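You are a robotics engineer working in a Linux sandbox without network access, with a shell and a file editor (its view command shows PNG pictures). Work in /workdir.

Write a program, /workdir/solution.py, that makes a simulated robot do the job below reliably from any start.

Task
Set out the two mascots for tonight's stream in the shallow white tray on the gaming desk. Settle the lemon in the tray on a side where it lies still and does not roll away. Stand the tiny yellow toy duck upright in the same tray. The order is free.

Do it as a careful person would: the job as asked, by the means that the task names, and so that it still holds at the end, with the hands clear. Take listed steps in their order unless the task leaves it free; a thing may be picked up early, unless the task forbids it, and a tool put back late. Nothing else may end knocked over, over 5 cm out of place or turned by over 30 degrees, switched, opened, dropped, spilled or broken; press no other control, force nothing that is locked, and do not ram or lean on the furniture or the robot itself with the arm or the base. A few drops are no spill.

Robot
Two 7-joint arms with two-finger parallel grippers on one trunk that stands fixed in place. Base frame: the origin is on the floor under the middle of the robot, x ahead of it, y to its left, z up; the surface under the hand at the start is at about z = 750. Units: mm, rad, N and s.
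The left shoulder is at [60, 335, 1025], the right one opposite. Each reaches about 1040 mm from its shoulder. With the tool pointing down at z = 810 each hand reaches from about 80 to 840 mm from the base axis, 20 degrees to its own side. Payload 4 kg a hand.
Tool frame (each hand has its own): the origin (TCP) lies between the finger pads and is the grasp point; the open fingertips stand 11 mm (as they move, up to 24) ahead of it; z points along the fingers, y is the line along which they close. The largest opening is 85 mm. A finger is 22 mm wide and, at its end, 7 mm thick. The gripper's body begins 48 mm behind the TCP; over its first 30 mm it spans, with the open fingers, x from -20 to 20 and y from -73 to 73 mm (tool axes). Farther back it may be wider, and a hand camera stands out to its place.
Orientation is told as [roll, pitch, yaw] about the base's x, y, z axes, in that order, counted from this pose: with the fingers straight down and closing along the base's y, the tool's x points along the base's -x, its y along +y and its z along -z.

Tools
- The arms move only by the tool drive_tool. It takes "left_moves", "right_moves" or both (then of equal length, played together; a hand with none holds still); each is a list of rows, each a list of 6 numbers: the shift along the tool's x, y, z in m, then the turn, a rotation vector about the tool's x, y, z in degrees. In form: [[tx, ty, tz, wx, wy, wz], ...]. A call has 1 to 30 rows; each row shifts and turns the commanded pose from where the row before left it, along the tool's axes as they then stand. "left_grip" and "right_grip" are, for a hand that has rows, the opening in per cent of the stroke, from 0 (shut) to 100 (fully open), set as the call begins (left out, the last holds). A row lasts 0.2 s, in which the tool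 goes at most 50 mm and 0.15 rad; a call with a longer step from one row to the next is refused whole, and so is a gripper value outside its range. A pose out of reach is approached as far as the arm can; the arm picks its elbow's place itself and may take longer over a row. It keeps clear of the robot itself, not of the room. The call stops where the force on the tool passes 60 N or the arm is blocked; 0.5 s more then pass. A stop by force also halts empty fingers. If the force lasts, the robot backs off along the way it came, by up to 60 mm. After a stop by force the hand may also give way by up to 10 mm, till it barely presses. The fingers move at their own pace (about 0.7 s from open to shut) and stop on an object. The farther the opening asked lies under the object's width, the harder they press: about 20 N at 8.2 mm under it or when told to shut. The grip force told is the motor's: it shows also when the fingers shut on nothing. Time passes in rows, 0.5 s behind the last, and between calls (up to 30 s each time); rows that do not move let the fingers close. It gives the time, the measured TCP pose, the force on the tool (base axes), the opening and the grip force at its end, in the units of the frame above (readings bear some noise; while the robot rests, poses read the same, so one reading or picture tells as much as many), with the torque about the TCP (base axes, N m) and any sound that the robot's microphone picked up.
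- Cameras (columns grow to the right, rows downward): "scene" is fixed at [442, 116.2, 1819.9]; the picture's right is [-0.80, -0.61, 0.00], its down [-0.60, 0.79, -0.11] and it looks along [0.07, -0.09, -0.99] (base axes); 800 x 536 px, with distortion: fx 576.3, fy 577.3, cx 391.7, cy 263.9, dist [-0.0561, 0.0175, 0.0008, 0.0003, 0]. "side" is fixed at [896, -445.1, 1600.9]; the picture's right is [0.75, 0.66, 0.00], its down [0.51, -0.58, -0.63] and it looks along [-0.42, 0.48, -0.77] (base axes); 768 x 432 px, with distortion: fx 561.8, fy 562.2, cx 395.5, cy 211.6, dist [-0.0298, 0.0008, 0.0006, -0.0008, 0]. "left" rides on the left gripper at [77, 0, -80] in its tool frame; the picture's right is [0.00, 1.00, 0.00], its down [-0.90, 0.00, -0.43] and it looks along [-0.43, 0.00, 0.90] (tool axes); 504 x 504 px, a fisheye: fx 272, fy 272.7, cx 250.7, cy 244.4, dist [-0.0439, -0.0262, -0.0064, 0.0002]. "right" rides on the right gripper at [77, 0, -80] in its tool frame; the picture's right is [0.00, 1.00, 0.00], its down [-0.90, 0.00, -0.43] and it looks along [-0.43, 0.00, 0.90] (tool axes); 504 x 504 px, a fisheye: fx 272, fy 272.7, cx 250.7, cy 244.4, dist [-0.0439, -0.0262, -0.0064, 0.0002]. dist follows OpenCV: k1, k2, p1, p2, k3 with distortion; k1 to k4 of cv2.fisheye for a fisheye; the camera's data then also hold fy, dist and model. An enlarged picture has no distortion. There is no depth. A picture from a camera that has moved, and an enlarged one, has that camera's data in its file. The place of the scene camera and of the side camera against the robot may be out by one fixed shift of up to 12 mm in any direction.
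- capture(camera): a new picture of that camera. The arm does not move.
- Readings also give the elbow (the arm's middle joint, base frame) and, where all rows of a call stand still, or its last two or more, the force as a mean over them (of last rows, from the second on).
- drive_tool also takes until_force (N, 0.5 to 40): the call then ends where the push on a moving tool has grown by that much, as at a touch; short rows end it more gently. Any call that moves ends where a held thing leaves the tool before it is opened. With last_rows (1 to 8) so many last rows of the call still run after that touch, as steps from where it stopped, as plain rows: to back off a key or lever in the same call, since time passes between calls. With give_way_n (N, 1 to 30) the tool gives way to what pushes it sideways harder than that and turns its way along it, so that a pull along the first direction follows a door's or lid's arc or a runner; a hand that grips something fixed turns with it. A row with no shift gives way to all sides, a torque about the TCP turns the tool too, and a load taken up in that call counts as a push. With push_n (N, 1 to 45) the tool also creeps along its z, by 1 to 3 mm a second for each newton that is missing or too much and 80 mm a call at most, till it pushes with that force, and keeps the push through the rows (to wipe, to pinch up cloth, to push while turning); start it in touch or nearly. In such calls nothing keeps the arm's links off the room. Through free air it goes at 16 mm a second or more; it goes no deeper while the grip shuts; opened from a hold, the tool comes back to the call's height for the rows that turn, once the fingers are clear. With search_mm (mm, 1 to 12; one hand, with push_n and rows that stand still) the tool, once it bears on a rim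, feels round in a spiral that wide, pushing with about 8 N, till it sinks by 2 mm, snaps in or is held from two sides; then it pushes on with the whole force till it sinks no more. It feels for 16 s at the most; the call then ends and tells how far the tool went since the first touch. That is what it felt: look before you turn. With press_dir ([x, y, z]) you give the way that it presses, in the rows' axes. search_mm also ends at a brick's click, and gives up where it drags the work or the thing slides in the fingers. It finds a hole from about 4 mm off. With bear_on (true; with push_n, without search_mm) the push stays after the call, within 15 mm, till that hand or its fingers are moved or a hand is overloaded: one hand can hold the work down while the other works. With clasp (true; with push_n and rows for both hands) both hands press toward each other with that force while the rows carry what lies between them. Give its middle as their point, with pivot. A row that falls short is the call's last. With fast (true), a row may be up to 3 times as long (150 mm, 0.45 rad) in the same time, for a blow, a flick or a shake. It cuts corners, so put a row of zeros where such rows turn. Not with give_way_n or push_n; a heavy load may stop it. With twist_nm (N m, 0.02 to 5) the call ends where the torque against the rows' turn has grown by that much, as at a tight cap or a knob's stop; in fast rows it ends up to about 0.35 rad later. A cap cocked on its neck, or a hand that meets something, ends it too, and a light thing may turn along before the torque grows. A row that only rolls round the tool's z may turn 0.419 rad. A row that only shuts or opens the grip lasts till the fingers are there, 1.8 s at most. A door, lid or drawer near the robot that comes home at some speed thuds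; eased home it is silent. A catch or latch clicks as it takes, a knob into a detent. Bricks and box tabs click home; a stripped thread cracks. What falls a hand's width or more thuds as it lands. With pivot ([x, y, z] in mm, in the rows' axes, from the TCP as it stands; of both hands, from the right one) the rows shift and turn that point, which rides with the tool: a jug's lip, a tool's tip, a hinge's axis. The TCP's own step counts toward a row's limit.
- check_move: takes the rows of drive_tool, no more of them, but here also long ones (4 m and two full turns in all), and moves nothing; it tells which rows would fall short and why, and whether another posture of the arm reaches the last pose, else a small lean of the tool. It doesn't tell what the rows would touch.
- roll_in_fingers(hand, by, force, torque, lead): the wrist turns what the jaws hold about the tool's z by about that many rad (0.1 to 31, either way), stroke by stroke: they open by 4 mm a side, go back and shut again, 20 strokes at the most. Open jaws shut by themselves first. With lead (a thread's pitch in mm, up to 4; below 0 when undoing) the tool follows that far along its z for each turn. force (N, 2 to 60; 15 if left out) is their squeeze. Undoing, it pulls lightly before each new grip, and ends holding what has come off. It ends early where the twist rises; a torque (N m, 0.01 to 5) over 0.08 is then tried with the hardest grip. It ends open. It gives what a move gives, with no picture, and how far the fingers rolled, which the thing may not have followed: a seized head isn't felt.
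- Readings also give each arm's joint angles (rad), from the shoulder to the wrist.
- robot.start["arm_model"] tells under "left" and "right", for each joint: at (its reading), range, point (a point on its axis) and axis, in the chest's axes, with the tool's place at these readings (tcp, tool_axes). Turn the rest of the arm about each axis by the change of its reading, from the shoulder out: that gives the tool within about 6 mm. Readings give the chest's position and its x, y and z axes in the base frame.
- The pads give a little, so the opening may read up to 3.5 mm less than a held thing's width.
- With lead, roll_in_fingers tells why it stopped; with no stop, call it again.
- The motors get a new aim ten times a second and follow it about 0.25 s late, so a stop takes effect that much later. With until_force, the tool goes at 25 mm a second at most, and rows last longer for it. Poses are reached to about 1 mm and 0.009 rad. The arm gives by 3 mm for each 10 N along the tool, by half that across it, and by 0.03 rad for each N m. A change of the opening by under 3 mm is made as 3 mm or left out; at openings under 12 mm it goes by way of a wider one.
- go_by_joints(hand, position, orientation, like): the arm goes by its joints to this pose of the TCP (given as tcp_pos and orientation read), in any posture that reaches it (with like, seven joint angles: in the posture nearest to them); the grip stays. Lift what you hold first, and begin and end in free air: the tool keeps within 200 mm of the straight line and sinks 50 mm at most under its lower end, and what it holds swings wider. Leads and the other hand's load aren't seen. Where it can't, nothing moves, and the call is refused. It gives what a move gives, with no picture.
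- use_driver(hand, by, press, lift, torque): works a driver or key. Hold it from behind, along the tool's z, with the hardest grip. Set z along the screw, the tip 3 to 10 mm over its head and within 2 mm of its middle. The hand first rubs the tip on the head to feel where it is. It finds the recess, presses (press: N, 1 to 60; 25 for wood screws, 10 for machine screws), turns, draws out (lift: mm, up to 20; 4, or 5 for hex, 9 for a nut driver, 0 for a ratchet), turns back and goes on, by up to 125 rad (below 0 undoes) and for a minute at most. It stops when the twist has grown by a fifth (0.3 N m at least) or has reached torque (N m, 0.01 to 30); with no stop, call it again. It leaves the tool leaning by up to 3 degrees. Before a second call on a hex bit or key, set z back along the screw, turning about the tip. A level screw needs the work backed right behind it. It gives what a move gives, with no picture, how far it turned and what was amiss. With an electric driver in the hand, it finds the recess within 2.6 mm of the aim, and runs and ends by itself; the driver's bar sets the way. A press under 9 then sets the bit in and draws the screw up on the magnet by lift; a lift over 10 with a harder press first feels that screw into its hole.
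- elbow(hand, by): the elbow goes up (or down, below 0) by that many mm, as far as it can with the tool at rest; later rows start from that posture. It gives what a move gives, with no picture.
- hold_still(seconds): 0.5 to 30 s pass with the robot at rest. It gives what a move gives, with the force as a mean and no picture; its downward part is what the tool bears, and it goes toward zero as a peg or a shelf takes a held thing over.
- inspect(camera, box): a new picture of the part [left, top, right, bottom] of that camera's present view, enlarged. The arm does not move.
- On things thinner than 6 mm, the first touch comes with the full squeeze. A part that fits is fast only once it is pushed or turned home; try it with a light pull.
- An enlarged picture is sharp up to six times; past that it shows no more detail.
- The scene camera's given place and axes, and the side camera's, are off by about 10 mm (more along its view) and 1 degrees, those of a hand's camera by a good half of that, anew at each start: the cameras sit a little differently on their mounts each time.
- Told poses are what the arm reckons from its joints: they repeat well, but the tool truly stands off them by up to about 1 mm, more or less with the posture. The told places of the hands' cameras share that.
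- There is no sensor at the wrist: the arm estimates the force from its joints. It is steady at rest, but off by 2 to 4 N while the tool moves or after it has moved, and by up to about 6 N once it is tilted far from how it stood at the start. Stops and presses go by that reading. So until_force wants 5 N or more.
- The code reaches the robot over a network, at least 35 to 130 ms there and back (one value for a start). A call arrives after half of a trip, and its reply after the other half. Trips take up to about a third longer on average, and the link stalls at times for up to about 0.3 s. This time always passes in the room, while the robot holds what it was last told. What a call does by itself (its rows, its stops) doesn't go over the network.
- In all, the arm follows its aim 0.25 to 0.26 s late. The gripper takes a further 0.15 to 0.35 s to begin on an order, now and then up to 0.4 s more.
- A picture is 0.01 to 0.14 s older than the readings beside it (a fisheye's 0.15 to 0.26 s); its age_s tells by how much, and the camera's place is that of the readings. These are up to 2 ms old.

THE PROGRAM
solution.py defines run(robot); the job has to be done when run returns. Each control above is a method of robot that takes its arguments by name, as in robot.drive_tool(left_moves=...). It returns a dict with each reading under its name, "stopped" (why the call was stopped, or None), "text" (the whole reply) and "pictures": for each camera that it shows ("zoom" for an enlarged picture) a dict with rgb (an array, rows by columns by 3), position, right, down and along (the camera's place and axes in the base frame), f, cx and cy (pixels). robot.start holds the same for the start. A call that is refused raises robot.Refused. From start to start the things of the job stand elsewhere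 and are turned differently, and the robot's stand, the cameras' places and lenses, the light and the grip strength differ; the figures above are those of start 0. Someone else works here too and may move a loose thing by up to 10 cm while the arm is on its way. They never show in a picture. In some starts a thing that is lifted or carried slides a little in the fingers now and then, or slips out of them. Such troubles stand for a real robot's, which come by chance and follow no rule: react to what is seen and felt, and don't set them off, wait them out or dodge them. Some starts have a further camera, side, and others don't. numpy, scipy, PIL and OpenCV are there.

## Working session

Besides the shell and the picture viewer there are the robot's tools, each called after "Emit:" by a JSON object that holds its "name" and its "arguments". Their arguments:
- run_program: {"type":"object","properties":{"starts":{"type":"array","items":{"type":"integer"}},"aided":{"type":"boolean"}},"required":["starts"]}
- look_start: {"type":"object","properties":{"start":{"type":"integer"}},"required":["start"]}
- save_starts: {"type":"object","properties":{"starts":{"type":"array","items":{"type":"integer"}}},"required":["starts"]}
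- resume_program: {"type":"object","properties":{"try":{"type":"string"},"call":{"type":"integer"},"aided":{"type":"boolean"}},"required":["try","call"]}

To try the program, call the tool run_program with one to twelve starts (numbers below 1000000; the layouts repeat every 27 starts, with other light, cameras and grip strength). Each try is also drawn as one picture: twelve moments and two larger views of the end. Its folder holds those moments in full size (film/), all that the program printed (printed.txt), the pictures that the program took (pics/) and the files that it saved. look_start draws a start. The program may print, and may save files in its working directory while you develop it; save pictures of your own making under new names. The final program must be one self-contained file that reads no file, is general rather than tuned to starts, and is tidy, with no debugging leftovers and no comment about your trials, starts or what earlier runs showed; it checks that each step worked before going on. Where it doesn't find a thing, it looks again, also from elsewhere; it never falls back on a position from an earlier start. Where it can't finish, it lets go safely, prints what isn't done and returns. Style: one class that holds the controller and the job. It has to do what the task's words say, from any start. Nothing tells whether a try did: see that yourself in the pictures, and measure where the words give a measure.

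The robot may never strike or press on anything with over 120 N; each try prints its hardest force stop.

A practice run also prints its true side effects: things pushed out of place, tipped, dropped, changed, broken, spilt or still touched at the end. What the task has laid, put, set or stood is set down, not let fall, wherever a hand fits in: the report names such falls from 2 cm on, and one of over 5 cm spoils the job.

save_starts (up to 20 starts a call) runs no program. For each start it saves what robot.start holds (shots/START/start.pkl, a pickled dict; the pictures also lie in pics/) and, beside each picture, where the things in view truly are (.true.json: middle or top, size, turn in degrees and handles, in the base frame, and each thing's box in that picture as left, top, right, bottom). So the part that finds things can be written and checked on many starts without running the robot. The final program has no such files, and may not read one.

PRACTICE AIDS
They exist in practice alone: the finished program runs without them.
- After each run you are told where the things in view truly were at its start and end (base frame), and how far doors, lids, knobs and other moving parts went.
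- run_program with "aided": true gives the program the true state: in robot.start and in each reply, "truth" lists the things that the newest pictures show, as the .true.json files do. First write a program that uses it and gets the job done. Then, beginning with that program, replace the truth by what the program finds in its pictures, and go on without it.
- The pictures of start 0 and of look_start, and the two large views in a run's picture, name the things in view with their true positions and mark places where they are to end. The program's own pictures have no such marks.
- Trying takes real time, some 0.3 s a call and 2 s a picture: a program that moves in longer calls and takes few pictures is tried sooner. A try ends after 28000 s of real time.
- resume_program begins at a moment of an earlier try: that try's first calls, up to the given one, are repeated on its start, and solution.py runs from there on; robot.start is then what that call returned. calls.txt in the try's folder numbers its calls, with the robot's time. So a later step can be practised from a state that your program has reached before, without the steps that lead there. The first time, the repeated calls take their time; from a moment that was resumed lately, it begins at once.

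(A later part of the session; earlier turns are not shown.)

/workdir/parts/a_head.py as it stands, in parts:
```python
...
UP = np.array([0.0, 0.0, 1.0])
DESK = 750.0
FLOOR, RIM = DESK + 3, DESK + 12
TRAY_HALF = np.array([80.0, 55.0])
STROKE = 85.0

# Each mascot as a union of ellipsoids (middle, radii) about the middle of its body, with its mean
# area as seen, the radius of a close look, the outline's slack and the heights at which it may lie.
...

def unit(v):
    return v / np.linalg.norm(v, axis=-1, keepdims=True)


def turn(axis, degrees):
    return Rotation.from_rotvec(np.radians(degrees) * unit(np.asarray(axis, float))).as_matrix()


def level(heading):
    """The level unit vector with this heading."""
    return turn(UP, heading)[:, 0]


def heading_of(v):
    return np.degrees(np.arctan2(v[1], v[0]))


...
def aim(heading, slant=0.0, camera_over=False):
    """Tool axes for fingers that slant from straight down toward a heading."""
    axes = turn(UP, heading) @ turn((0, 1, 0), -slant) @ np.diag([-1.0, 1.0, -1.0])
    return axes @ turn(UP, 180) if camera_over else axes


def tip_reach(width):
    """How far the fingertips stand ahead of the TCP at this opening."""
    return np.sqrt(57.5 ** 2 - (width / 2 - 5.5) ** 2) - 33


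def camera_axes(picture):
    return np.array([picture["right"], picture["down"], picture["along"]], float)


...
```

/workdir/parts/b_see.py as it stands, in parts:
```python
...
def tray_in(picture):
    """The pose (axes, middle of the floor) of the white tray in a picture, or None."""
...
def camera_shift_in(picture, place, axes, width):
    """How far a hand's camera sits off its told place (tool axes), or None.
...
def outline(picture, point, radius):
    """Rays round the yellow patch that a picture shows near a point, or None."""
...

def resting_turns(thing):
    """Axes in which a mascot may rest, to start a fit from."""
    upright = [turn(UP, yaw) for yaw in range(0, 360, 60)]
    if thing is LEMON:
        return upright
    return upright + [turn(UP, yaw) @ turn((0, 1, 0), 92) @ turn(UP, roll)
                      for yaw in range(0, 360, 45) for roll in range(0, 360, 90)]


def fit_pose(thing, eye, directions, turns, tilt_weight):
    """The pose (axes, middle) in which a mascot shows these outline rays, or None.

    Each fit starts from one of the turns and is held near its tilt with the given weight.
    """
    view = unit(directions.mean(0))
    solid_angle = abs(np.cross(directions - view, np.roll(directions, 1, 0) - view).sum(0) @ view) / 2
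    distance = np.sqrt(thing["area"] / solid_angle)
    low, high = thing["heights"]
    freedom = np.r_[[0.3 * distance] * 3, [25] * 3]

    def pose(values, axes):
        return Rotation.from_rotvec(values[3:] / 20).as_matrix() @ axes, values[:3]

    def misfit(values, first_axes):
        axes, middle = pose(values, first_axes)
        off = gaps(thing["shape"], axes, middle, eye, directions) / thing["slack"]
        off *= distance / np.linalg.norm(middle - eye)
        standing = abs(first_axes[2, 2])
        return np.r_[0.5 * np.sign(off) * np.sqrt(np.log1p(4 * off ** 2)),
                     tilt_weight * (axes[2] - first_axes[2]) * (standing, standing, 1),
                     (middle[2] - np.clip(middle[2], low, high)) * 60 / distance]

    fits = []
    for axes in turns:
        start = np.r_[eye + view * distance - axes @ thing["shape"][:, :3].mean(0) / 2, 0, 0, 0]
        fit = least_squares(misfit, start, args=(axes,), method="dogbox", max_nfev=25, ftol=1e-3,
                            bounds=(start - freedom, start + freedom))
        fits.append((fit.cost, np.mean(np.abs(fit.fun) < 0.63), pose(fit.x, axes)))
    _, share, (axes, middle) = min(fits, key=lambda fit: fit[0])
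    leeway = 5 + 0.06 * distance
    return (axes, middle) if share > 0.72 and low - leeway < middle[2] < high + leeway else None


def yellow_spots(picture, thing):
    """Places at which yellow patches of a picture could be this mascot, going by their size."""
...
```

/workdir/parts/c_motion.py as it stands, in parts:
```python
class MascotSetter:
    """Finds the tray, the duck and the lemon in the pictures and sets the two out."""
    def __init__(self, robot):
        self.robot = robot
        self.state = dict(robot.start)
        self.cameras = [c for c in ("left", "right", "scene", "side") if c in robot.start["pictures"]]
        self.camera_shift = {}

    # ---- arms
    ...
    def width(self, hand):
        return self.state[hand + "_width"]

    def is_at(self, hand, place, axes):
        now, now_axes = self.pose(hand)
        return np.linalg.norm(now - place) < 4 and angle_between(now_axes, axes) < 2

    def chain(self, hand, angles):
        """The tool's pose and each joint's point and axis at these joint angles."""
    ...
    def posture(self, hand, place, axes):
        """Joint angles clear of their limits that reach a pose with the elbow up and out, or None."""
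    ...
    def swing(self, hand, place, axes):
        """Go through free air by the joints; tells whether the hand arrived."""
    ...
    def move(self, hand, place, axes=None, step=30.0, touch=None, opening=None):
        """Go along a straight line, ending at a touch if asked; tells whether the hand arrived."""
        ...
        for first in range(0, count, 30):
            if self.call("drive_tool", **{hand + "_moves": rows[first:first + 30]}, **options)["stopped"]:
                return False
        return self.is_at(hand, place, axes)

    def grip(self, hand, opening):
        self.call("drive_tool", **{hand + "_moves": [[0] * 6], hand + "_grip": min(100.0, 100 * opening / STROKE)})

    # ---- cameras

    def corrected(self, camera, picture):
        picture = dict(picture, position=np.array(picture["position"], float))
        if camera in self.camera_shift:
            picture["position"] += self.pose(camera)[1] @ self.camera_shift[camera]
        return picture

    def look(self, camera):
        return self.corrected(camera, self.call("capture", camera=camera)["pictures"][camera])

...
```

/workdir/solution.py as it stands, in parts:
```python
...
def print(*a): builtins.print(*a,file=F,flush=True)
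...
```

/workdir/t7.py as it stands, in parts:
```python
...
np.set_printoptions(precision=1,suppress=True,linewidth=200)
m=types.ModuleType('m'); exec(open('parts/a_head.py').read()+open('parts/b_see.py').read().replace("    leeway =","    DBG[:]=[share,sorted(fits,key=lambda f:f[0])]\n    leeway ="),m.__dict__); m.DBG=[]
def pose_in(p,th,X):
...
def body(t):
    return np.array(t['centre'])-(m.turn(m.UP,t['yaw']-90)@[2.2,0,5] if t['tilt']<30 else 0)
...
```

```bash
cd /workdir; python - <<'E'
s=open('parts/b_see.py').read()
s=s.replace('''(standing, standing, 1),
                     (middle[2] - np.clip(middle[2], low, high)) * 60 / distance]''','''(standing, standing, 1)]''')
s=s.replace('''    low, high = thing["heights"]
    freedom''','''    freedom''')
s=s.replace('''    leeway = 5 + 0.06 * distance
    return (axes, middle) if share > 0.72 and low - leeway < middle[2] < high + leeway else None
''','''    height = np.clip(middle[2], *thing["heights"])
    stretch = (height - eye[2]) / (middle[2] - eye[2])
    if share < 0.72 or abs(stretch - 1) > 0.06 + 10 / distance:
        return None
    return axes, eye + stretch * (middle - eye)
''')
s=s.replace('''def resting_turns''','''def extent(thing, axes, direction):
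    """How far a mascot reaches from its middle in a direction."""
    local = direction @ axes
    return (thing["shape"][:, :3] @ local + np.linalg.norm(thing["shape"][:, 3:] * local, axis=1)).max()


def resting_turns''')
open('parts/b_see.py','w').write(s)
s=open('parts/a_head.py').read()
a=s.index('# Each mascot'); b=s.index('def unit')
s=s[:a]+'''CRUISE = DESK + 120
SWIVELS = {"left": (20, 30, 10, 40), "right": (-20, -32, -8)}
RESTS = {"left": (np.array([450.0, 110.0, 1030.0]), 0), "right": (np.array([430.0, -450.0, 1020.0]), -45)}

# Places for the mascots, from the middle of the tray's floor along its length and width.
DUCK_PLACE, LEMON_PLACE, LEMON_ASIDE = (-47, 0, 0), (27, 0, 0), (27, -160, -3)

# A loudspeaker hangs close behind the duck's perch, so the hand comes in slanted toward it.
PERCH_HEADINGS, SLANT = (34, 26, 42), 35

# shape: a union of ellipsoids (middle, radii); axis: its long axis; area: as seen, on average;
# look: the radius of a close look; slack: of its outline; heights: at which its middle may be;
# stops: the distances at which the nearing hand looks at it again.
DUCK = {"shape": np.array([(0, 0, 0, 10.6, 8.7, 7.9), (4.1, 0, 12.15, 6.3, 6.3, 6.3),
                           (8.7, 0, 11.1, 6.1, 3, 1.75), (3, 0, 7, 5, 4.8, 3),
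                           (0, 0, -7.3, 8.1, 8.1, 0.8), (0, 0, -6.1, 8.1, 8.1, 1)]),
        "axis": 2, "area": 370.0, "look": 28.0, "slack": 0.5, "heights": (DESK + 8, DESK + 140),
        "stops": (75, 32, 0)}
LEMON = {"shape": np.array([(2, 0, 0, 39.5, 29.3, 29.3), (-28, 0, 0, 16, 8, 8)]),
         "axis": 0, "area": 3400.0, "look": 70.0, "slack": 1.8, "heights": (DESK + 28, DESK + 31),
         "stops": (110, 55, 0)}


'''+s[b:]
s=s.replace("STROKE = 85.0\n\n","STROKE = 85.0\n")
s=s.replace('''def camera_axes''','''def fingers_depth(axes, width):
    """How far the fingers' lowest corner lies under the TCP."""
    return np.abs(axes[2]) @ (11, width / 2 + 7, tip_reach(width))


def camera_axes''')
open('parts/a_head.py','w').write(s)
s=open('parts/c_motion.py').read()
s=s.replace('''        self.cameras = [c for c in ("left", "right", "scene", "side") if c in robot.start["pictures"]]
        self.camera_shift = {}
''','''        self.fixed_cameras = [c for c in ("scene", "side") if c in robot.start["pictures"]]
        self.camera_shift = {}
        self.tray = None
''')
s=s.replace('''    # ---- cameras
''','''    def holds(self, hand):
        return self.width(hand) > 8 and self.state[hand + "_grip_force"] > 5

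    def rise(self, hand):
        """Draw the hand back and up until it is over everything low on the desk."""
        place, axes = self.pose(hand)
        if place[2] < CRUISE + 45 and place[2] > CRUISE or place[2] < CRUISE - 10:
            away = UP - 0.6 * axes[:, 2]
            self.move(hand, place + away / away[2] * max(CRUISE - place[2], 45), step=15)

    def travel(self, hand, place, axes):
        """Go to a pose by way of free air; tells whether the hand arrived."""
        if self.is_at(hand, place, axes):
            return True
        if self.posture(hand, place, axes) is None:
            return False
        self.rise(hand)
        above = place + max(CRUISE - place[2], 0) * UP
        return self.swing(hand, above, axes) and (above[2] - place[2] < 1 or self.move(hand, place, axes, touch=8))

    def rest(self, hand):
        place, heading = RESTS[hand]
        self.travel(hand, place, aim(heading))

    def feel_down(self, hand, place, axes):
        """Lower the hand gently till it touches, which is expected at this place; gives how far over it that was."""
        for _ in range(2):
            if self.pose(hand)[0][2] < place[2] + 8 or self.move(hand, place + 6 * UP, axes, step=5, touch=7):
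                self.move(hand, place - 8 * UP, axes, step=1, touch=6)
            over = self.pose(hand)[0][2] - place[2]
            if over < 4.5:
                break
        return over

    def let_go(self, hand):
        self.grip(hand, self.width(hand) + 14)
        place, axes = self.pose(hand)
        self.move(hand, place + 45 * unit(UP - 2 * axes[:, 2]), step=8)

    def put_down_here(self, hand):
        """Stand what the hand holds on whatever is under it."""
        if self.holds(hand):
            self.move(hand, np.r_[self.pose(hand)[0][:2], DESK + 15], step=3, touch=7)
            self.let_go(hand)

    # ---- cameras
''')
open('parts/c_motion.py','w').write(s)
E
cat > parts/d_job.py <<'E'
    def see(self, camera, thing, near=None, like=None, tilt_weight=9.0):
        """A mascot's pose as a camera shows it now, or None; near and like are its expected place and axes."""
        picture = self.look(camera)
        spots = [s for s in yellow_spots(picture, thing) if 100 < s[0] < 950 and abs(s[1]) < 700]
        if near is not None:
            spots = [near] + sorted(spots, key=lambda spot: np.linalg.norm(spot - near))
        families = [resting_turns(thing)]
        if like is not None:
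            families.insert(0, [like @ turn(UP, angle) for angle in (0, 40, -40)])
        for spot in spots[:5]:
            close = self.enlarge(camera, picture, spot, thing["look"])
            directions = None if close is None else outline(close, spot, thing["look"])
            for turns in families if directions is not None else ():
                pose = fit_pose(thing, close["position"], directions, turns, tilt_weight)
                if pose:
                    return pose
        return None

    # ---- the tray

    def in_room(self, local):
        return self.tray[1] + self.tray[0] @ local

    def in_tray_frame(self, points):
        return (points - self.tray[1]) @ self.tray[0]

    def hover(self, hand, point, ahead, height):
        """Hold the hand upright at a height, so far ahead of a point that its camera is over it."""
        return any(self.travel(hand, np.r_[(point + ahead * level(heading))[:2], height], aim(heading))
                   for heading in (0, -45, 45, -90))

    def find_tray(self, hand):
        """Measure the tray from straight above, looking for it where it is not yet known."""
        lookouts = [(340, -150), (340, -50), (400, -230), (280, -150)]
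        if self.tray is not None:
            lookouts.insert(0, None)
        for lookout in lookouts:
            if lookout is not None:
                tray = self.hover(hand, np.r_[lookout, 0], 55, DESK + 230) and tray_in(self.look(hand))
                if not tray:
                    continue
                self.tray = tray
            for _ in range(2):
                tray = self.hover(hand, self.tray[1], 55, DESK + 160) and tray_in(self.look(hand))
                if not tray:
                    break
                moved, self.tray = np.linalg.norm(tray[1] - self.tray[1]), tray
                if moved < 30:
                    return
        raise RuntimeError("the tray is not to be seen")

    def calibrate(self, hand):
        """Learn how the hand's camera sits on its mount, from its fingertips over the white tray."""
        if hand in self.camera_shift:
            return
        for heading in (0, -45, 45, -90, 90):
            axes = aim(heading)
            place = self.in_room((8, 0, 85)) - 48 * level(heading)
            if not self.travel(hand, place, axes):
                continue
            self.grip(hand, 40)
            self.call("hold_still", seconds=0.5)
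            place, axes = self.pose(hand)
            close = self.enlarge(hand, self.look(hand), place + 20 * axes[:, 2], 46)
            shift = None if close is None else camera_shift_in(close, place, axes, self.width(hand))
            if shift is not None:
                self.camera_shift[hand] = shift
            self.find_tray(hand)
            if shift is not None:
                return
        raise RuntimeError(f"the {hand} hand's camera does not show its fingertips")

    def meets_rim(self, place, axes, opening):
        """Whether fingers that shut from this opening would meet the tray's wall."""
        swept = np.array(list(itertools.product(np.linspace(-11, 11, 7), np.linspace(-1, 1, 21) * (opening / 2 + 8),
                                                tip_reach(opening) - np.array([0, 8, 16]))))
        local = self.in_tray_frame(place + swept @ axes.T)
        outside = (np.abs(local[:, :2]) - TRAY_HALF).max(1)
        return np.any((outside > -7) & (outside < 2) & (local[:, 2] < RIM - FLOOR + 1))

    # ---- finding and taking a mascot

    def on_perch_side(self, point):
        return np.linalg.norm((point - self.tray[1])[:2]) > 400

    def look_closely(self, hand, thing, point):
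        if thing is DUCK and self.on_perch_side(point):
            axes = aim(PERCH_HEADINGS[0], SLANT)
            there = self.travel(hand, point - 150 * axes[:, 2], axes)
        else:
            there = self.hover(hand, point, 55, point[2] + 130)
        return self.see(hand, thing, point) if there else None

    def locate(self, hand, thing):
        """Search for a mascot with all cameras and from several places, and measure it from close by."""
        if thing is DUCK:
            lookouts = [((200, 260, 250), aim(30, 25)), ((60, 0, 200), aim(0)), ((220, 130, 220), aim(0, 10)),
                        ((100, 200, 240), aim(45)), ((30, -90, 240), aim(-20, 10))]
        else:
            lookouts = [((90, -200, 240), aim(-45)), ((60, 0, 240), aim(0)), ((60, -330, 260), aim(-90))]
        for lookout in [None] + lookouts:
            if lookout and not self.travel(hand, self.tray[1] + lookout[0], lookout[1]):
                continue
            for camera in [hand] + self.fixed_cameras:
                rough = self.see(camera, thing)
                pose = rough and self.look_closely(hand, thing, rough[1])
                if pose:
                    return pose
        return None

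    def close_in(self, hand, thing, pose, place, axes, opening):
        """Bring the open fingers to a place by a mascot, following it by eye.

        Gives the mascot's newest pose and "there", "blocked" or, if it is not as it was, "changed".
        """
        offset = place - pose[1]
        first = thing["stops"][0]
        for distance in thing["stops"]:
            goal = pose[1] + offset - distance * axes[:, 2]
            if not (self.travel(hand, goal, axes) if distance == first else self.move(hand, goal, axes, touch=8)):
                return pose, "blocked"
            if distance == first:
                self.grip(hand, opening)
            seen = self.see(hand, thing, pose[1], pose[0])
            if seen is None:
                return (pose, "there") if distance == 0 else (None, "changed")
            if (np.linalg.norm(seen[1] - pose[1]) > 5 + 0.1 * distance
                    or abs(seen[0][:, thing["axis"]] @ pose[0][:, thing["axis"]]) < 0.96):
                return seen, "changed"
            pose = seen
        return pose, "there"

    # ---- the duck

    def duck_grasp(self, pose, axes, shift=0.0):
        """The TCP's place, and the opening, with the fingertips on the ground to both sides of the duck's body."""
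        duck_axes, middle = pose
        one, other = extent(DUCK, duck_axes, axes[:, 1]), extent(DUCK, duck_axes, -axes[:, 1])
        opening = one + other + 15
        beside_body = (shift - 11 * np.clip(axes[2, 0] / np.sin(np.radians(SLANT)), -1, 1),
                       (other - one) / 2, tip_reach(opening))
        place = middle - axes @ beside_body
        place[2] = middle[2] - extent(DUCK, duck_axes, -UP) + fingers_depth(axes, opening)
        return place, axes, opening

    def duck_grasps(self, pose):
        """Ways to take the duck, best first; the last value tells whether the fingers may feel for the ground."""
        duck_axes, middle = pose
        lying = duck_axes[2, 2] < 0.8
        lengthwise = heading_of(-duck_axes[:, 2] if lying else duck_axes[:, 0])
        perched = middle[2] > DESK + 80
        ways = []
        if self.on_perch_side(middle):
            ways += [[(aim(heading, SLANT if perched else SLANT / 2), 0)] for heading in PERCH_HEADINGS]
        if lying and -68 < lengthwise < -22 and np.all(np.abs(self.in_tray_frame(middle)[:2]) < (45, 25)):
            ways.append([(aim(lengthwise, 90 - SLANT, camera_over=True), 0)])
        for across, shift in ((0, 3), (0, -3), (90, 0), (90, 5), (90, -5), (90, 8), (90, -8), (45, 0), (135, 0)):
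            both = [(aim(lengthwise + across), shift), (aim(lengthwise + across + 180), -shift)]
            ways += [] if perched else [sorted(both, key=lambda way: way[0][:, 0] @ level(40))]
        clear, cornered = [], []
        for way in ways:
            for place, axes, opening in (self.duck_grasp(pose, axes, shift) for axes, shift in way):
                if self.posture("left", place, axes) is None:
                    continue
                if not self.meets_rim(place + UP, axes, opening):
                    clear.append((place, axes, opening, True))
                else:
                    cornered.append((np.r_[place[:2], RIM + 1.5 + fingers_depth(axes, opening)], axes, opening, False))
                break
        return clear + cornered

    def take_duck(self, pose, place, axes, opening, feel):
        """Grip the duck; gives its newest pose and "held", "blocked" or "changed"."""
        seen, outcome = self.close_in("left", DUCK, pose, place + 6 * UP, axes, opening)
        if outcome != "there":
            return seen, outcome
        shift = seen[1] - pose[1]
        self.move("left", place + shift + 6 * UP, axes, touch=8)
        if feel:
            if self.feel_down("left", place + shift, axes) > 4.5:
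                return seen, "blocked"
            self.move("left", self.pose("left")[0] + 1.2 * UP, axes)
        else:
            self.move("left", place + shift * (1, 1, 0), axes, step=1, touch=6)
        self.grip("left", 0)
        if self.holds("left") and self.width("left") < opening - 6:
            return seen, "held"
        self.grip("left", opening)
        return None, "blocked"

    def duck_goal(self, held):
        """Where the hand sets the duck down: upright in its place or, if it is not held so, lying ready for that.

        held is the duck's pose in the tool's axes. Gives the TCP's place, the axes and whether the duck will stand.
        """
        crown = held[0][:, 2]
        slant, roll = np.degrees([np.arctan2(-crown[0], -crown[2]), np.arcsin(crown[1])])
        stands = -35 < slant < SLANT + 22 and abs(roll) < 30
        if stands:
            choices = [turn(level(heading), np.clip(roll, -15, 15)) @ aim(heading, np.clip(slant, -20, SLANT + 4))
                       for heading in (-30, -40, -20, -52)]
        else:
            choices = [aim(heading - heading_of(aim(0) @ -crown)) for heading in (-45, -55, -35, -62, -28)]
        for axes in choices:
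            place = self.in_room(DUCK_PLACE if stands else (10, 0, 0)) - axes @ held[1]
            place[2] = FLOOR + max(extent(DUCK, axes @ held[0], -UP) - axes[2] @ held[1],
                                   fingers_depth(axes, self.width("left")))
            if all(self.posture("left", place + lift * UP, axes) is not None for lift in (0, 35)):
                return place, axes, stands
        raise RuntimeError("the left hand cannot reach the tray")

    def bring_duck(self, pose):
        """Carry the gripped duck low to the tray and set it down; tells whether it was stood in its place."""
        start, start_axes = self.pose("left")
        held = start_axes.T @ pose[0], start_axes.T @ (pose[1] - start) * (1, 0, 1)
        place, axes, stands = self.duck_goal(held)
        way, height = start - place, max(start[2] + 14, DESK + 75)
        self.move("left", np.r_[start[:2] - 25 * start_axes[:2, 2], height], start_axes, step=10)
        route = [(place + 32 * UP, axes)]
        if np.linalg.norm(way[:2]) > 300:
            route[:0] = [(np.r_[place[:2] + way[:2] * (0.86, 0.55), height], start_axes),
                         (np.r_[place[:2] + way[:2] * 0.33, DESK + 85], axes)]
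        for waypoint in route:
            arrived = self.holds("left") and self.swing("left", *waypoint)
        if arrived:
            now, now_axes = self.pose("left")
            seen = self.see("left", DUCK, now + now_axes @ held[1], now_axes @ held[0], tilt_weight=3.0)
            if seen and np.linalg.norm(now_axes.T @ (seen[1] - now) - held[1]) < 16:
                place, axes, stands = self.duck_goal((now_axes.T @ seen[0], now_axes.T @ (seen[1] - now)))
            arrived = self.swing("left", place + 20 * UP, axes)
        if not (arrived and self.holds("left")):
            self.put_down_here("left")
            return False
        self.feel_down("left", place, axes)
        stands = stands and self.holds("left")
        self.let_go("left")
        return stands

    def duck_stands(self, hand):
        """Whether the duck stands in the tray's near end, seen by a hand over the tray."""
        pose = self.see(hand, DUCK, self.in_room(DUCK_PLACE) + 8 * UP)
        if pose is None:
            return False
        along, across, height = self.in_tray_frame(pose[1])
        return pose[0][2, 2] > 0.94 and -68 < along < -33 and abs(across) < 42 and height < 16

    def stand_duck(self):
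        pose, blocked = None, 0
        for _ in range(18):
            pose = pose or self.locate("left", DUCK)
            grasps = pose and self.duck_grasps(pose)
            if not grasps:
                return False
            pose, outcome = self.take_duck(pose, *grasps[blocked % len(grasps)])
            blocked += outcome == "blocked"
            if outcome != "held":
                continue
            stood, pose, blocked = self.bring_duck(pose), None, 0
            self.call("hold_still", seconds=1.5)
            self.find_tray("left")
            if stood and self.duck_stands("left"):
                return True
        return False

    # ---- the lemon

    def lemon_plans(self, pose, goal):
        """Grips and the poses that lay the lemon at a goal on the same side, along the tray; upright hands first."""
        lengthwise, middle = heading_of(pose[0][:, 0]), pose[1]
        model = self.robot.start["arm_model"]["right"]
        outward = (middle - self.chain("right", np.array(model["at"]))[2][1]) * (1, 1, 0)
        spin = (heading_of(self.tray[0][:, 0]) - lengthwise + 90) % 180 - 90
        spins = [spin] + [spin - 180 * np.sign(spin)] * int(abs(spin) > 25)
        plans = []
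        for lean, spin, flip in itertools.product((0, 8, 15, 22), spins, (0, 180)):
            axes = turn(np.cross(UP, outward), lean) @ aim(lengthwise + flip)
            end_axes = turn(UP, spin) @ axes
            place, end = middle - 7 * axes[:, 2], goal - 7 * end_axes[:, 2]
            postures = [self.posture("right", *p) for p in ((place, axes), (end, end_axes))]
            if all(p is not None for p in postures) and np.abs(postures[0] - postures[1]).max() < 3.6:
                plans.append((place, axes, end, end_axes))
        return plans

    def carry_lemon(self, local_goal):
        """Lay the lemon at a place in the tray's frame; tells whether it was set down there."""
        pose, blocked = None, 0
        for _ in range(10):
            pose = pose or self.locate("right", LEMON)
            plans = pose and self.lemon_plans(pose, self.in_room(local_goal) + 28 * UP)
            if not plans:
                return False
            place, axes, end, end_axes = plans[blocked % len(plans)]
            seen, outcome = self.close_in("right", LEMON, pose, place, axes, 71)
            blocked += outcome == "blocked"
            if outcome != "there":
                pose = seen
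                continue
            place, pose = place + seen[1] - pose[1], None
            self.move("right", place, axes, touch=8)
            self.grip("right", 0)
            arrived = False
            if self.holds("right") and self.width("right") > 45:
                self.move("right", place + 38 * UP, axes, step=10)
                above = end + 35 * UP
                arrived = self.holds("right") and (self.move("right", above, end_axes, step=16)
                                                   or self.holds("right") and self.swing("right", above, end_axes))
            if arrived and self.holds("right"):
                self.feel_down("right", end, end_axes)
                if self.holds("right"):
                    self.let_go("right")
                    return True
            self.put_down_here("right")
            self.call("hold_still", seconds=3)
        return False

    def lemon_lies_still(self):
        """Whether the lemon lies at rest on the tray's floor, seen by the right hand over the tray."""
        last = None
        for _ in range(5):
            pose = self.see("right", LEMON, self.in_room(LEMON_PLACE) + 28 * UP if last is None else last)
            if pose is None or np.any(np.abs(self.in_tray_frame(pose[1])[:2]) > TRAY_HALF - (33, 24)):
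                return False
            if last is not None and np.linalg.norm(pose[1] - last) < 1.5:
                return True
            last = pose[1]
            self.call("hold_still", seconds=2)
        return False

    # ---- the job

    def use(self, hand):
        """Get the other hand out of the way and this one ready to work."""
        self.rest("right" if hand == "left" else "left")
        if self.tray is None:
            self.find_tray(hand)
        self.calibrate(hand)

    def set_out(self):
        duck_done = lemon_done = False
        try:
            for round_ in range(4):
                if not duck_done:
                    if round_ > 0:
                        self.use("right")
                        lemon_done = False
                        self.carry_lemon(LEMON_ASIDE)
                    self.use("left")
                    duck_done = self.stand_duck()
                self.use("right")
                laid = self.carry_lemon(LEMON_PLACE)
                self.find_tray("right")
                lemon_done = laid and self.lemon_lies_still()
                duck_done = duck_done and self.duck_stands("right")
                if duck_done and lemon_done:
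                    break
        except (RuntimeError, self.robot.Refused) as trouble:
            print("Stopped:", trouble)
        finally:
            for hand in ("right", "left"):
                self.put_down_here(hand)
                self.rest(hand)
        print("The duck stands in the tray." if duck_done else "Not done: standing the duck in the tray.")
        print("The lemon lies still in the tray." if lemon_done else "Not done: settling the lemon in the tray.")


def run(robot):
    MascotSetter(robot).set_out()
E
cat > parts/dev.py <<'E'


# ---------------- development tail
import pickle, builtins, traceback
np.set_printoptions(precision=1,suppress=True,linewidth=250)
LOG=open('log.txt','w')
def log(*a): builtins.print(*a,file=LOG,flush=True)
class Dev(MascotSetter):
    def __init__(s,robot):
        super().__init__(robot); s.T={t['name']:t for t in robot.start.get('truth') or []}; s.Q=[]; s.n=0; s.zooms=[]; s.d=0
    def call(s,control,**a):
        r=super().call(control,**a); s.n+=1
        for t in r.get('truth') or []: s.T[t['name']]=t
        if control not in('capture','inspect'):
            s.Q.append((s.n,control,np.array(r['left_joint angles']),np.array(r['right_joint angles'])))
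        if control in('drive_tool','go_by_joints'):
            h=a.get('hand') or ('left' if 'left_moves' in a else 'right')
            log('  '*s.d+'.',s.n,control[:2],h[0],'t%.0f'%r['time_s'],np.array(r[h+'_tcp_pos']),'q',np.round(r[h+'_joint angles'],1),'F',np.array(r[h+'_contact_force']),'w',r[h+'_width'],r[h+'_grip_force'],(r['stopped'] or '')[:75])
        return r
    def enlarge(s,camera,picture,point,radius):
        z=super().enlarge(camera,picture,point,radius)
        if z is not None: s.zooms.append(dict(n=s.n,cam=camera,pic=z,point=point,radius=radius,T={k:s.T.get(k) for k in('lemon','toy duck')}))
        return z
    def see(s,camera,thing,*a,**k):
        r=super().see(camera,thing,*a,**k); t=s.T.get('toy duck' if thing is DUCK else 'lemon'); msg='None'
        if r:
            msg='%s yaw %.0f tilt %.0f crown %.0f'%(r[1],heading_of(r[0][:,0]),np.degrees(np.arccos(r[0][2,2])),heading_of(r[0][:,2]))
            if t: msg+=' ERR %s true tilt %s'%(r[1]+(r[0]@[2.2,0,5] if thing is DUCK else 0)-t['centre'],t['tilt'])
        log('  '*s.d+'see',s.n,camera,'duck' if thing is DUCK else 'lemon',msg); return r
def wrap(name):
    def f(s,*a,**k):
        log('  '*s.d+name,*[x for x in a if isinstance(x,str)]); s.d+=1
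        try: r=getattr(super(Dev,s),name)(*a,**k)
        finally: s.d-=1
        out=r[1] if name in('take_duck','close_in') else (s.tray[1],round(heading_of(s.tray[0][:,0]),1)) if name=='find_tray' else s.camera_shift if name=='calibrate' else bool(r) if name=='locate' else r
        log('  '*s.d+name,'=>',out); return r
    setattr(Dev,name,f)
for _n in 'find_tray calibrate locate take_duck bring_duck duck_stands carry_lemon lemon_lies_still feel_down put_down_here'.split(): wrap(_n)
def run(robot):
    d=HOOK(robot) if 'HOOK' in globals() else Dev(robot)
    try: d.set_out()
    except Exception: log(traceback.format_exc()); raise
    finally: pickle.dump(dict(Q=d.Q,zooms=d.zooms,tray=d.tray,start={k:v for k,v in robot.start.items() if k!='pictures'}),open('log.pkl','wb'))
E
cat > mk.sh <<'E'
#!/bin/bash
cd /workdir; cat parts/a_head.py parts/b_see.py parts/c_motion.py parts/d_job.py > final.py; cat final.py "$@" > solution.py; python -m py_compile solution.py && wc -l final.py
E
chmod +x mk.sh; ./mk.sh parts/dev.py; python -m pyflakes final.py 2>&1 | head
```

```text
870 final.py
python3.13: No module named pyflakes
```

Emit:
{"name": "run_program", "arguments": {"starts": [7,23], "aided": true}}

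```text
start 7: the program ran to its end; ended at 122 s after 109 calls; force stops 0; side effects: none; picture: runs/008_start7/film.png
truly, at the start (base frame, mm): lemon middle [279.0, -280.0, 778.0], turned 25.0 degrees; badge blanks tray top [340.0, -110.0, 753.0], turned -90.0 degrees; toy duck middle [737.0, 301.0, 862.0], turned -61.0 degrees; headphone level knob middle [594.0, 201.0, 808.0], turned to 40.0 degrees (shut 0.0, open 270.0); monitor mono key middle [535.0, 194.0, 790.0], slid to -0.0 (shut 0.0, open 3.0); monitor volume knob middle [554.0, 262.0, 803.0], turned to 90.0 degrees (shut 0.0, open 270.0); midi keyboard c three key middle [512.0, -320.0, 777.0], turned to -0.0 degrees (shut 0.0, open 4.0); midi keyboard c sharp three key middle [533.0, -331.0, 783.0], turned to -0.0 degrees (shut 0.0, open 4.0); midi keyboard d three key middle [507.0, -341.0, 777.0], turned to -0.0 degrees (shut 0.0, open 4.0); midi keyboard d sharp three key middle [533.0, -350.0, 783.0], turned to -0.0 degrees (shut 0.0, open 4.0); stream pad desk key middle [400.0, 148.0, 772.0], slid to -0.0 (shut 0.0, open 3.0); stream pad intro key middle [402.0, 174.0, 772.0], slid to -0.0 (shut 0.0, open 3.0); stream pad booth key middle [398.0, 121.0, 772.0], slid to -0.0 (shut 0.0, open 3.0); midi keyboard e three key middle [512.0, -361.0, 777.0], turned to -0.0 degrees (shut 0.0, open 4.0); monitor controller middle [575.0, 265.0, 781.0], turned -82.0 degrees; stream pad live key middle [404.0, 200.0, 772.0], slid to -0.0 (shut 0.0, open 3.0)
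truly, at the end (base frame, mm): lemon middle [367.0, -110.0, 781.0], turned 3.0 degrees; badge blanks tray top [340.0, -110.0, 753.0], turned -90.0 degrees; toy duck middle [289.0, -110.0, 766.0], turned -119.0 degrees; midi keyboard d four key middle [507.0, -478.0, 777.0], turned to -0.0 degrees (shut 0.0, open 4.0); midi keyboard c four key middle [512.0, -457.0, 777.0], turned to -0.0 degrees (shut 0.0, open 4.0); midi keyboard b three key middle [512.0, -440.0, 777.0], turned to -0.0 degrees (shut 0.0, open 4.0); midi keyboard a three key middle [507.0, -419.0, 777.0], turned to -0.0 degrees (shut 0.0, open 4.0); midi keyboard c sharp four key middle [533.0, -468.0, 783.0], turned to -0.0 degrees (shut 0.0, open 4.0); midi keyboard a sharp three key middle [533.0, -429.0, 783.0], turned to -0.0 degrees (shut 0.0, open 4.0); midi keyboard g three key middle [507.0, -399.0, 777.0], turned to -0.0 degrees (shut 0.0, open 4.0); midi keyboard e four key middle [512.0, -499.0, 777.0], turned to -0.0 degrees (shut 0.0, open 4.0); midi keyboard d sharp four key middle [533.0, -488.0, 783.0], turned to -0.0 degrees (shut 0.0, open 4.0); midi keyboard g sharp three key middle [533.0, -409.0, 783.0], turned to -0.0 degrees (shut 0.0, open 4.0); stream pad booth key middle [398.0, 121.0, 772.0], slid to -0.0 (shut 0.0, open 3.0); stream pad break key middle [396.0, 95.0, 772.0], slid to -0.0 (shut 0.0, open 3.0); midi keyboard f four key middle [512.0, -516.0, 777.0], turned to -0.0 degrees (shut 0.0, open 4.0)
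truly, parts that move: headphone level knob turns from 0 (shut) to 270 (open) degrees: 40 at the start, 40 to 40 on the way, 40 at the end; monitor mono key slides from 0 (shut) to 3 (open) mm: -0 at the start, -0 to -0 on the way, -0 at the end; monitor volume knob turns from 0 (shut) to 270 (open) degrees: 90 at the start, 90 to 90 on the way, 90 at the end; midi keyboard c three key turns from 0 (shut) to 4 (open) degrees: -0 at the start, -0 to -0 on the way, -0 at the end; midi keyboard c sharp three key turns from 0 (shut) to 4 (open) degrees: -0 at the start, -0 to -0 on the way, -0 at the end; midi keyboard d three key turns from 0 (shut) to 4 (open) degrees: -0 at the start, -0 to -0 on the way, -0 at the end; midi keyboard d sharp three key turns from 0 (shut) to 4 (open) degrees: -0 at the start, -0 to -0 on the way, -0 at the end; stream pad desk key slides from 0 (shut) to 3 (open) mm: -0 at the start, -0 to -0 on the way, -0 at the end
The duck stands in the tray.
The lemon lies still in the tray.

start 23: the program ran to its end; ended at 125 s after 109 calls; force stops 0; side effects: none; picture: runs/008_start23/film.png
truly, at the start (base frame, mm): lemon middle [276.0, -259.0, 778.0], turned -11.0 degrees; badge blanks tray top [340.0, -110.0, 753.0], turned -90.0 degrees; toy duck middle [695.0, 364.0, 862.0], turned 169.0 degrees; desk microphone middle [428.0, 405.0, 947.0], turned -28.0 degrees; monitor volume knob middle [554.0, 262.0, 803.0], turned to 90.0 degrees (shut 0.0, open 270.0); input trim knob middle [576.0, 332.0, 808.0], turned to 130.0 degrees (shut 0.0, open 270.0); monitor mute key middle [517.0, 322.0, 790.0], slid to -0.0 (shut 0.0, open 3.0); headphone level knob middle [594.0, 201.0, 808.0], turned to 40.0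 degrees (shut 0.0, open 270.0); monitor mono key middle [535.0, 194.0, 790.0], slid to -0.0 (shut 0.0, open 3.0); smoked glass jar middle [358.0, 280.0, 800.0], turned -90.0 degrees; stream pad live key middle [404.0, 200.0, 772.0], slid to -0.0 (shut 0.0, open 3.0); monitor controller middle [575.0, 265.0, 781.0], turned -82.0 degrees; interface gain knob middle [680.0, 280.0, 829.0], turned to 0.0 degrees (shut 0.0, open 270.0); stream pad intro key middle [402.0, 174.0, 772.0], slid to -0.0 (shut 0.0, open 3.0); stream pad mute key middle [378.0, 202.0, 772.0], slid to -0.0 (shut 0.0, open 3.0); stream pad clip key middle [376.0, 176.0, 772.0], slid to -0.0 (shut 0.0, open 3.0)
truly, at the end (base frame, mm): lemon middle [369.0, -113.0, 781.0], turned 5.0 degrees; badge blanks tray top [340.0, -110.0, 753.0], turned -90.0 degrees; toy duck middle [291.0, -110.0, 766.0], turned 85.0 degrees; midi keyboard d four key middle [507.0, -478.0, 777.0], turned to -0.0 degrees (shut 0.0, open 4.0); midi keyboard c four key middle [512.0, -457.0, 777.0], turned to -0.0 degrees (shut 0.0, open 4.0); midi keyboard b three key middle [512.0, -440.0, 777.0], turned to -0.0 degrees (shut 0.0, open 4.0); midi keyboard a three key middle [507.0, -419.0, 777.0], turned to -0.0 degrees (shut 0.0, open 4.0); midi keyboard c sharp four key middle [533.0, -468.0, 783.0], turned to -0.0 degrees (shut 0.0, open 4.0); midi keyboard a sharp three key middle [533.0, -429.0, 783.0], turned to -0.0 degrees (shut 0.0, open 4.0); midi keyboard g three key middle [507.0, -399.0, 777.0], turned to -0.0 degrees (shut 0.0, open 4.0); midi keyboard e four key middle [512.0, -499.0, 777.0], turned to -0.0 degrees (shut 0.0, open 4.0); midi keyboard d sharp four key middle [533.0, -488.0, 783.0], turned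 to -0.0 degrees (shut 0.0, open 4.0); midi keyboard g sharp three key middle [533.0, -409.0, 783.0], turned to -0.0 degrees (shut 0.0, open 4.0); stream pad booth key middle [398.0, 121.0, 772.0], slid to -0.0 (shut 0.0, open 3.0); stream pad break key middle [396.0, 95.0, 772.0], slid to -0.0 (shut 0.0, open 3.0); midi keyboard f four key middle [512.0, -516.0, 777.0], turned to -0.0 degrees (shut 0.0, open 4.0)
truly, parts that move: monitor volume knob turns from 0 (shut) to 270 (open) degrees: 90 at the start, 90 to 90 on the way, 90 at the end; input trim knob turns from 0 (shut) to 270 (open) degrees: 130 at the start, 130 to 130 on the way, 130 at the end; monitor mute key slides from 0 (shut) to 3 (open) mm: -0 at the start, -0 to -0 on the way, -0 at the end; headphone level knob turns from 0 (shut) to 270 (open) degrees: 40 at the start, 40 to 40 on the way, 40 at the end; monitor mono key slides from 0 (shut) to 3 (open) mm: -0 at the start, -0 to -0 on the way, -0 at the end; stream pad live key slides from 0 (shut) to 3 (open) mm: -0 at the start, -0 to -0 on the way, -0 at the end; interface gain knob turns from 0 (shut) to 270 (open) degrees: 0 at the start, 0 to 0 on the way, 0 at the end; stream pad intro key slides from 0 (shut) to 3 (open) mm: -0 at the start, -0 to -0 on the way, -0 at the end
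The duck stands in the tray.
The lemon lies still in the tray.
```

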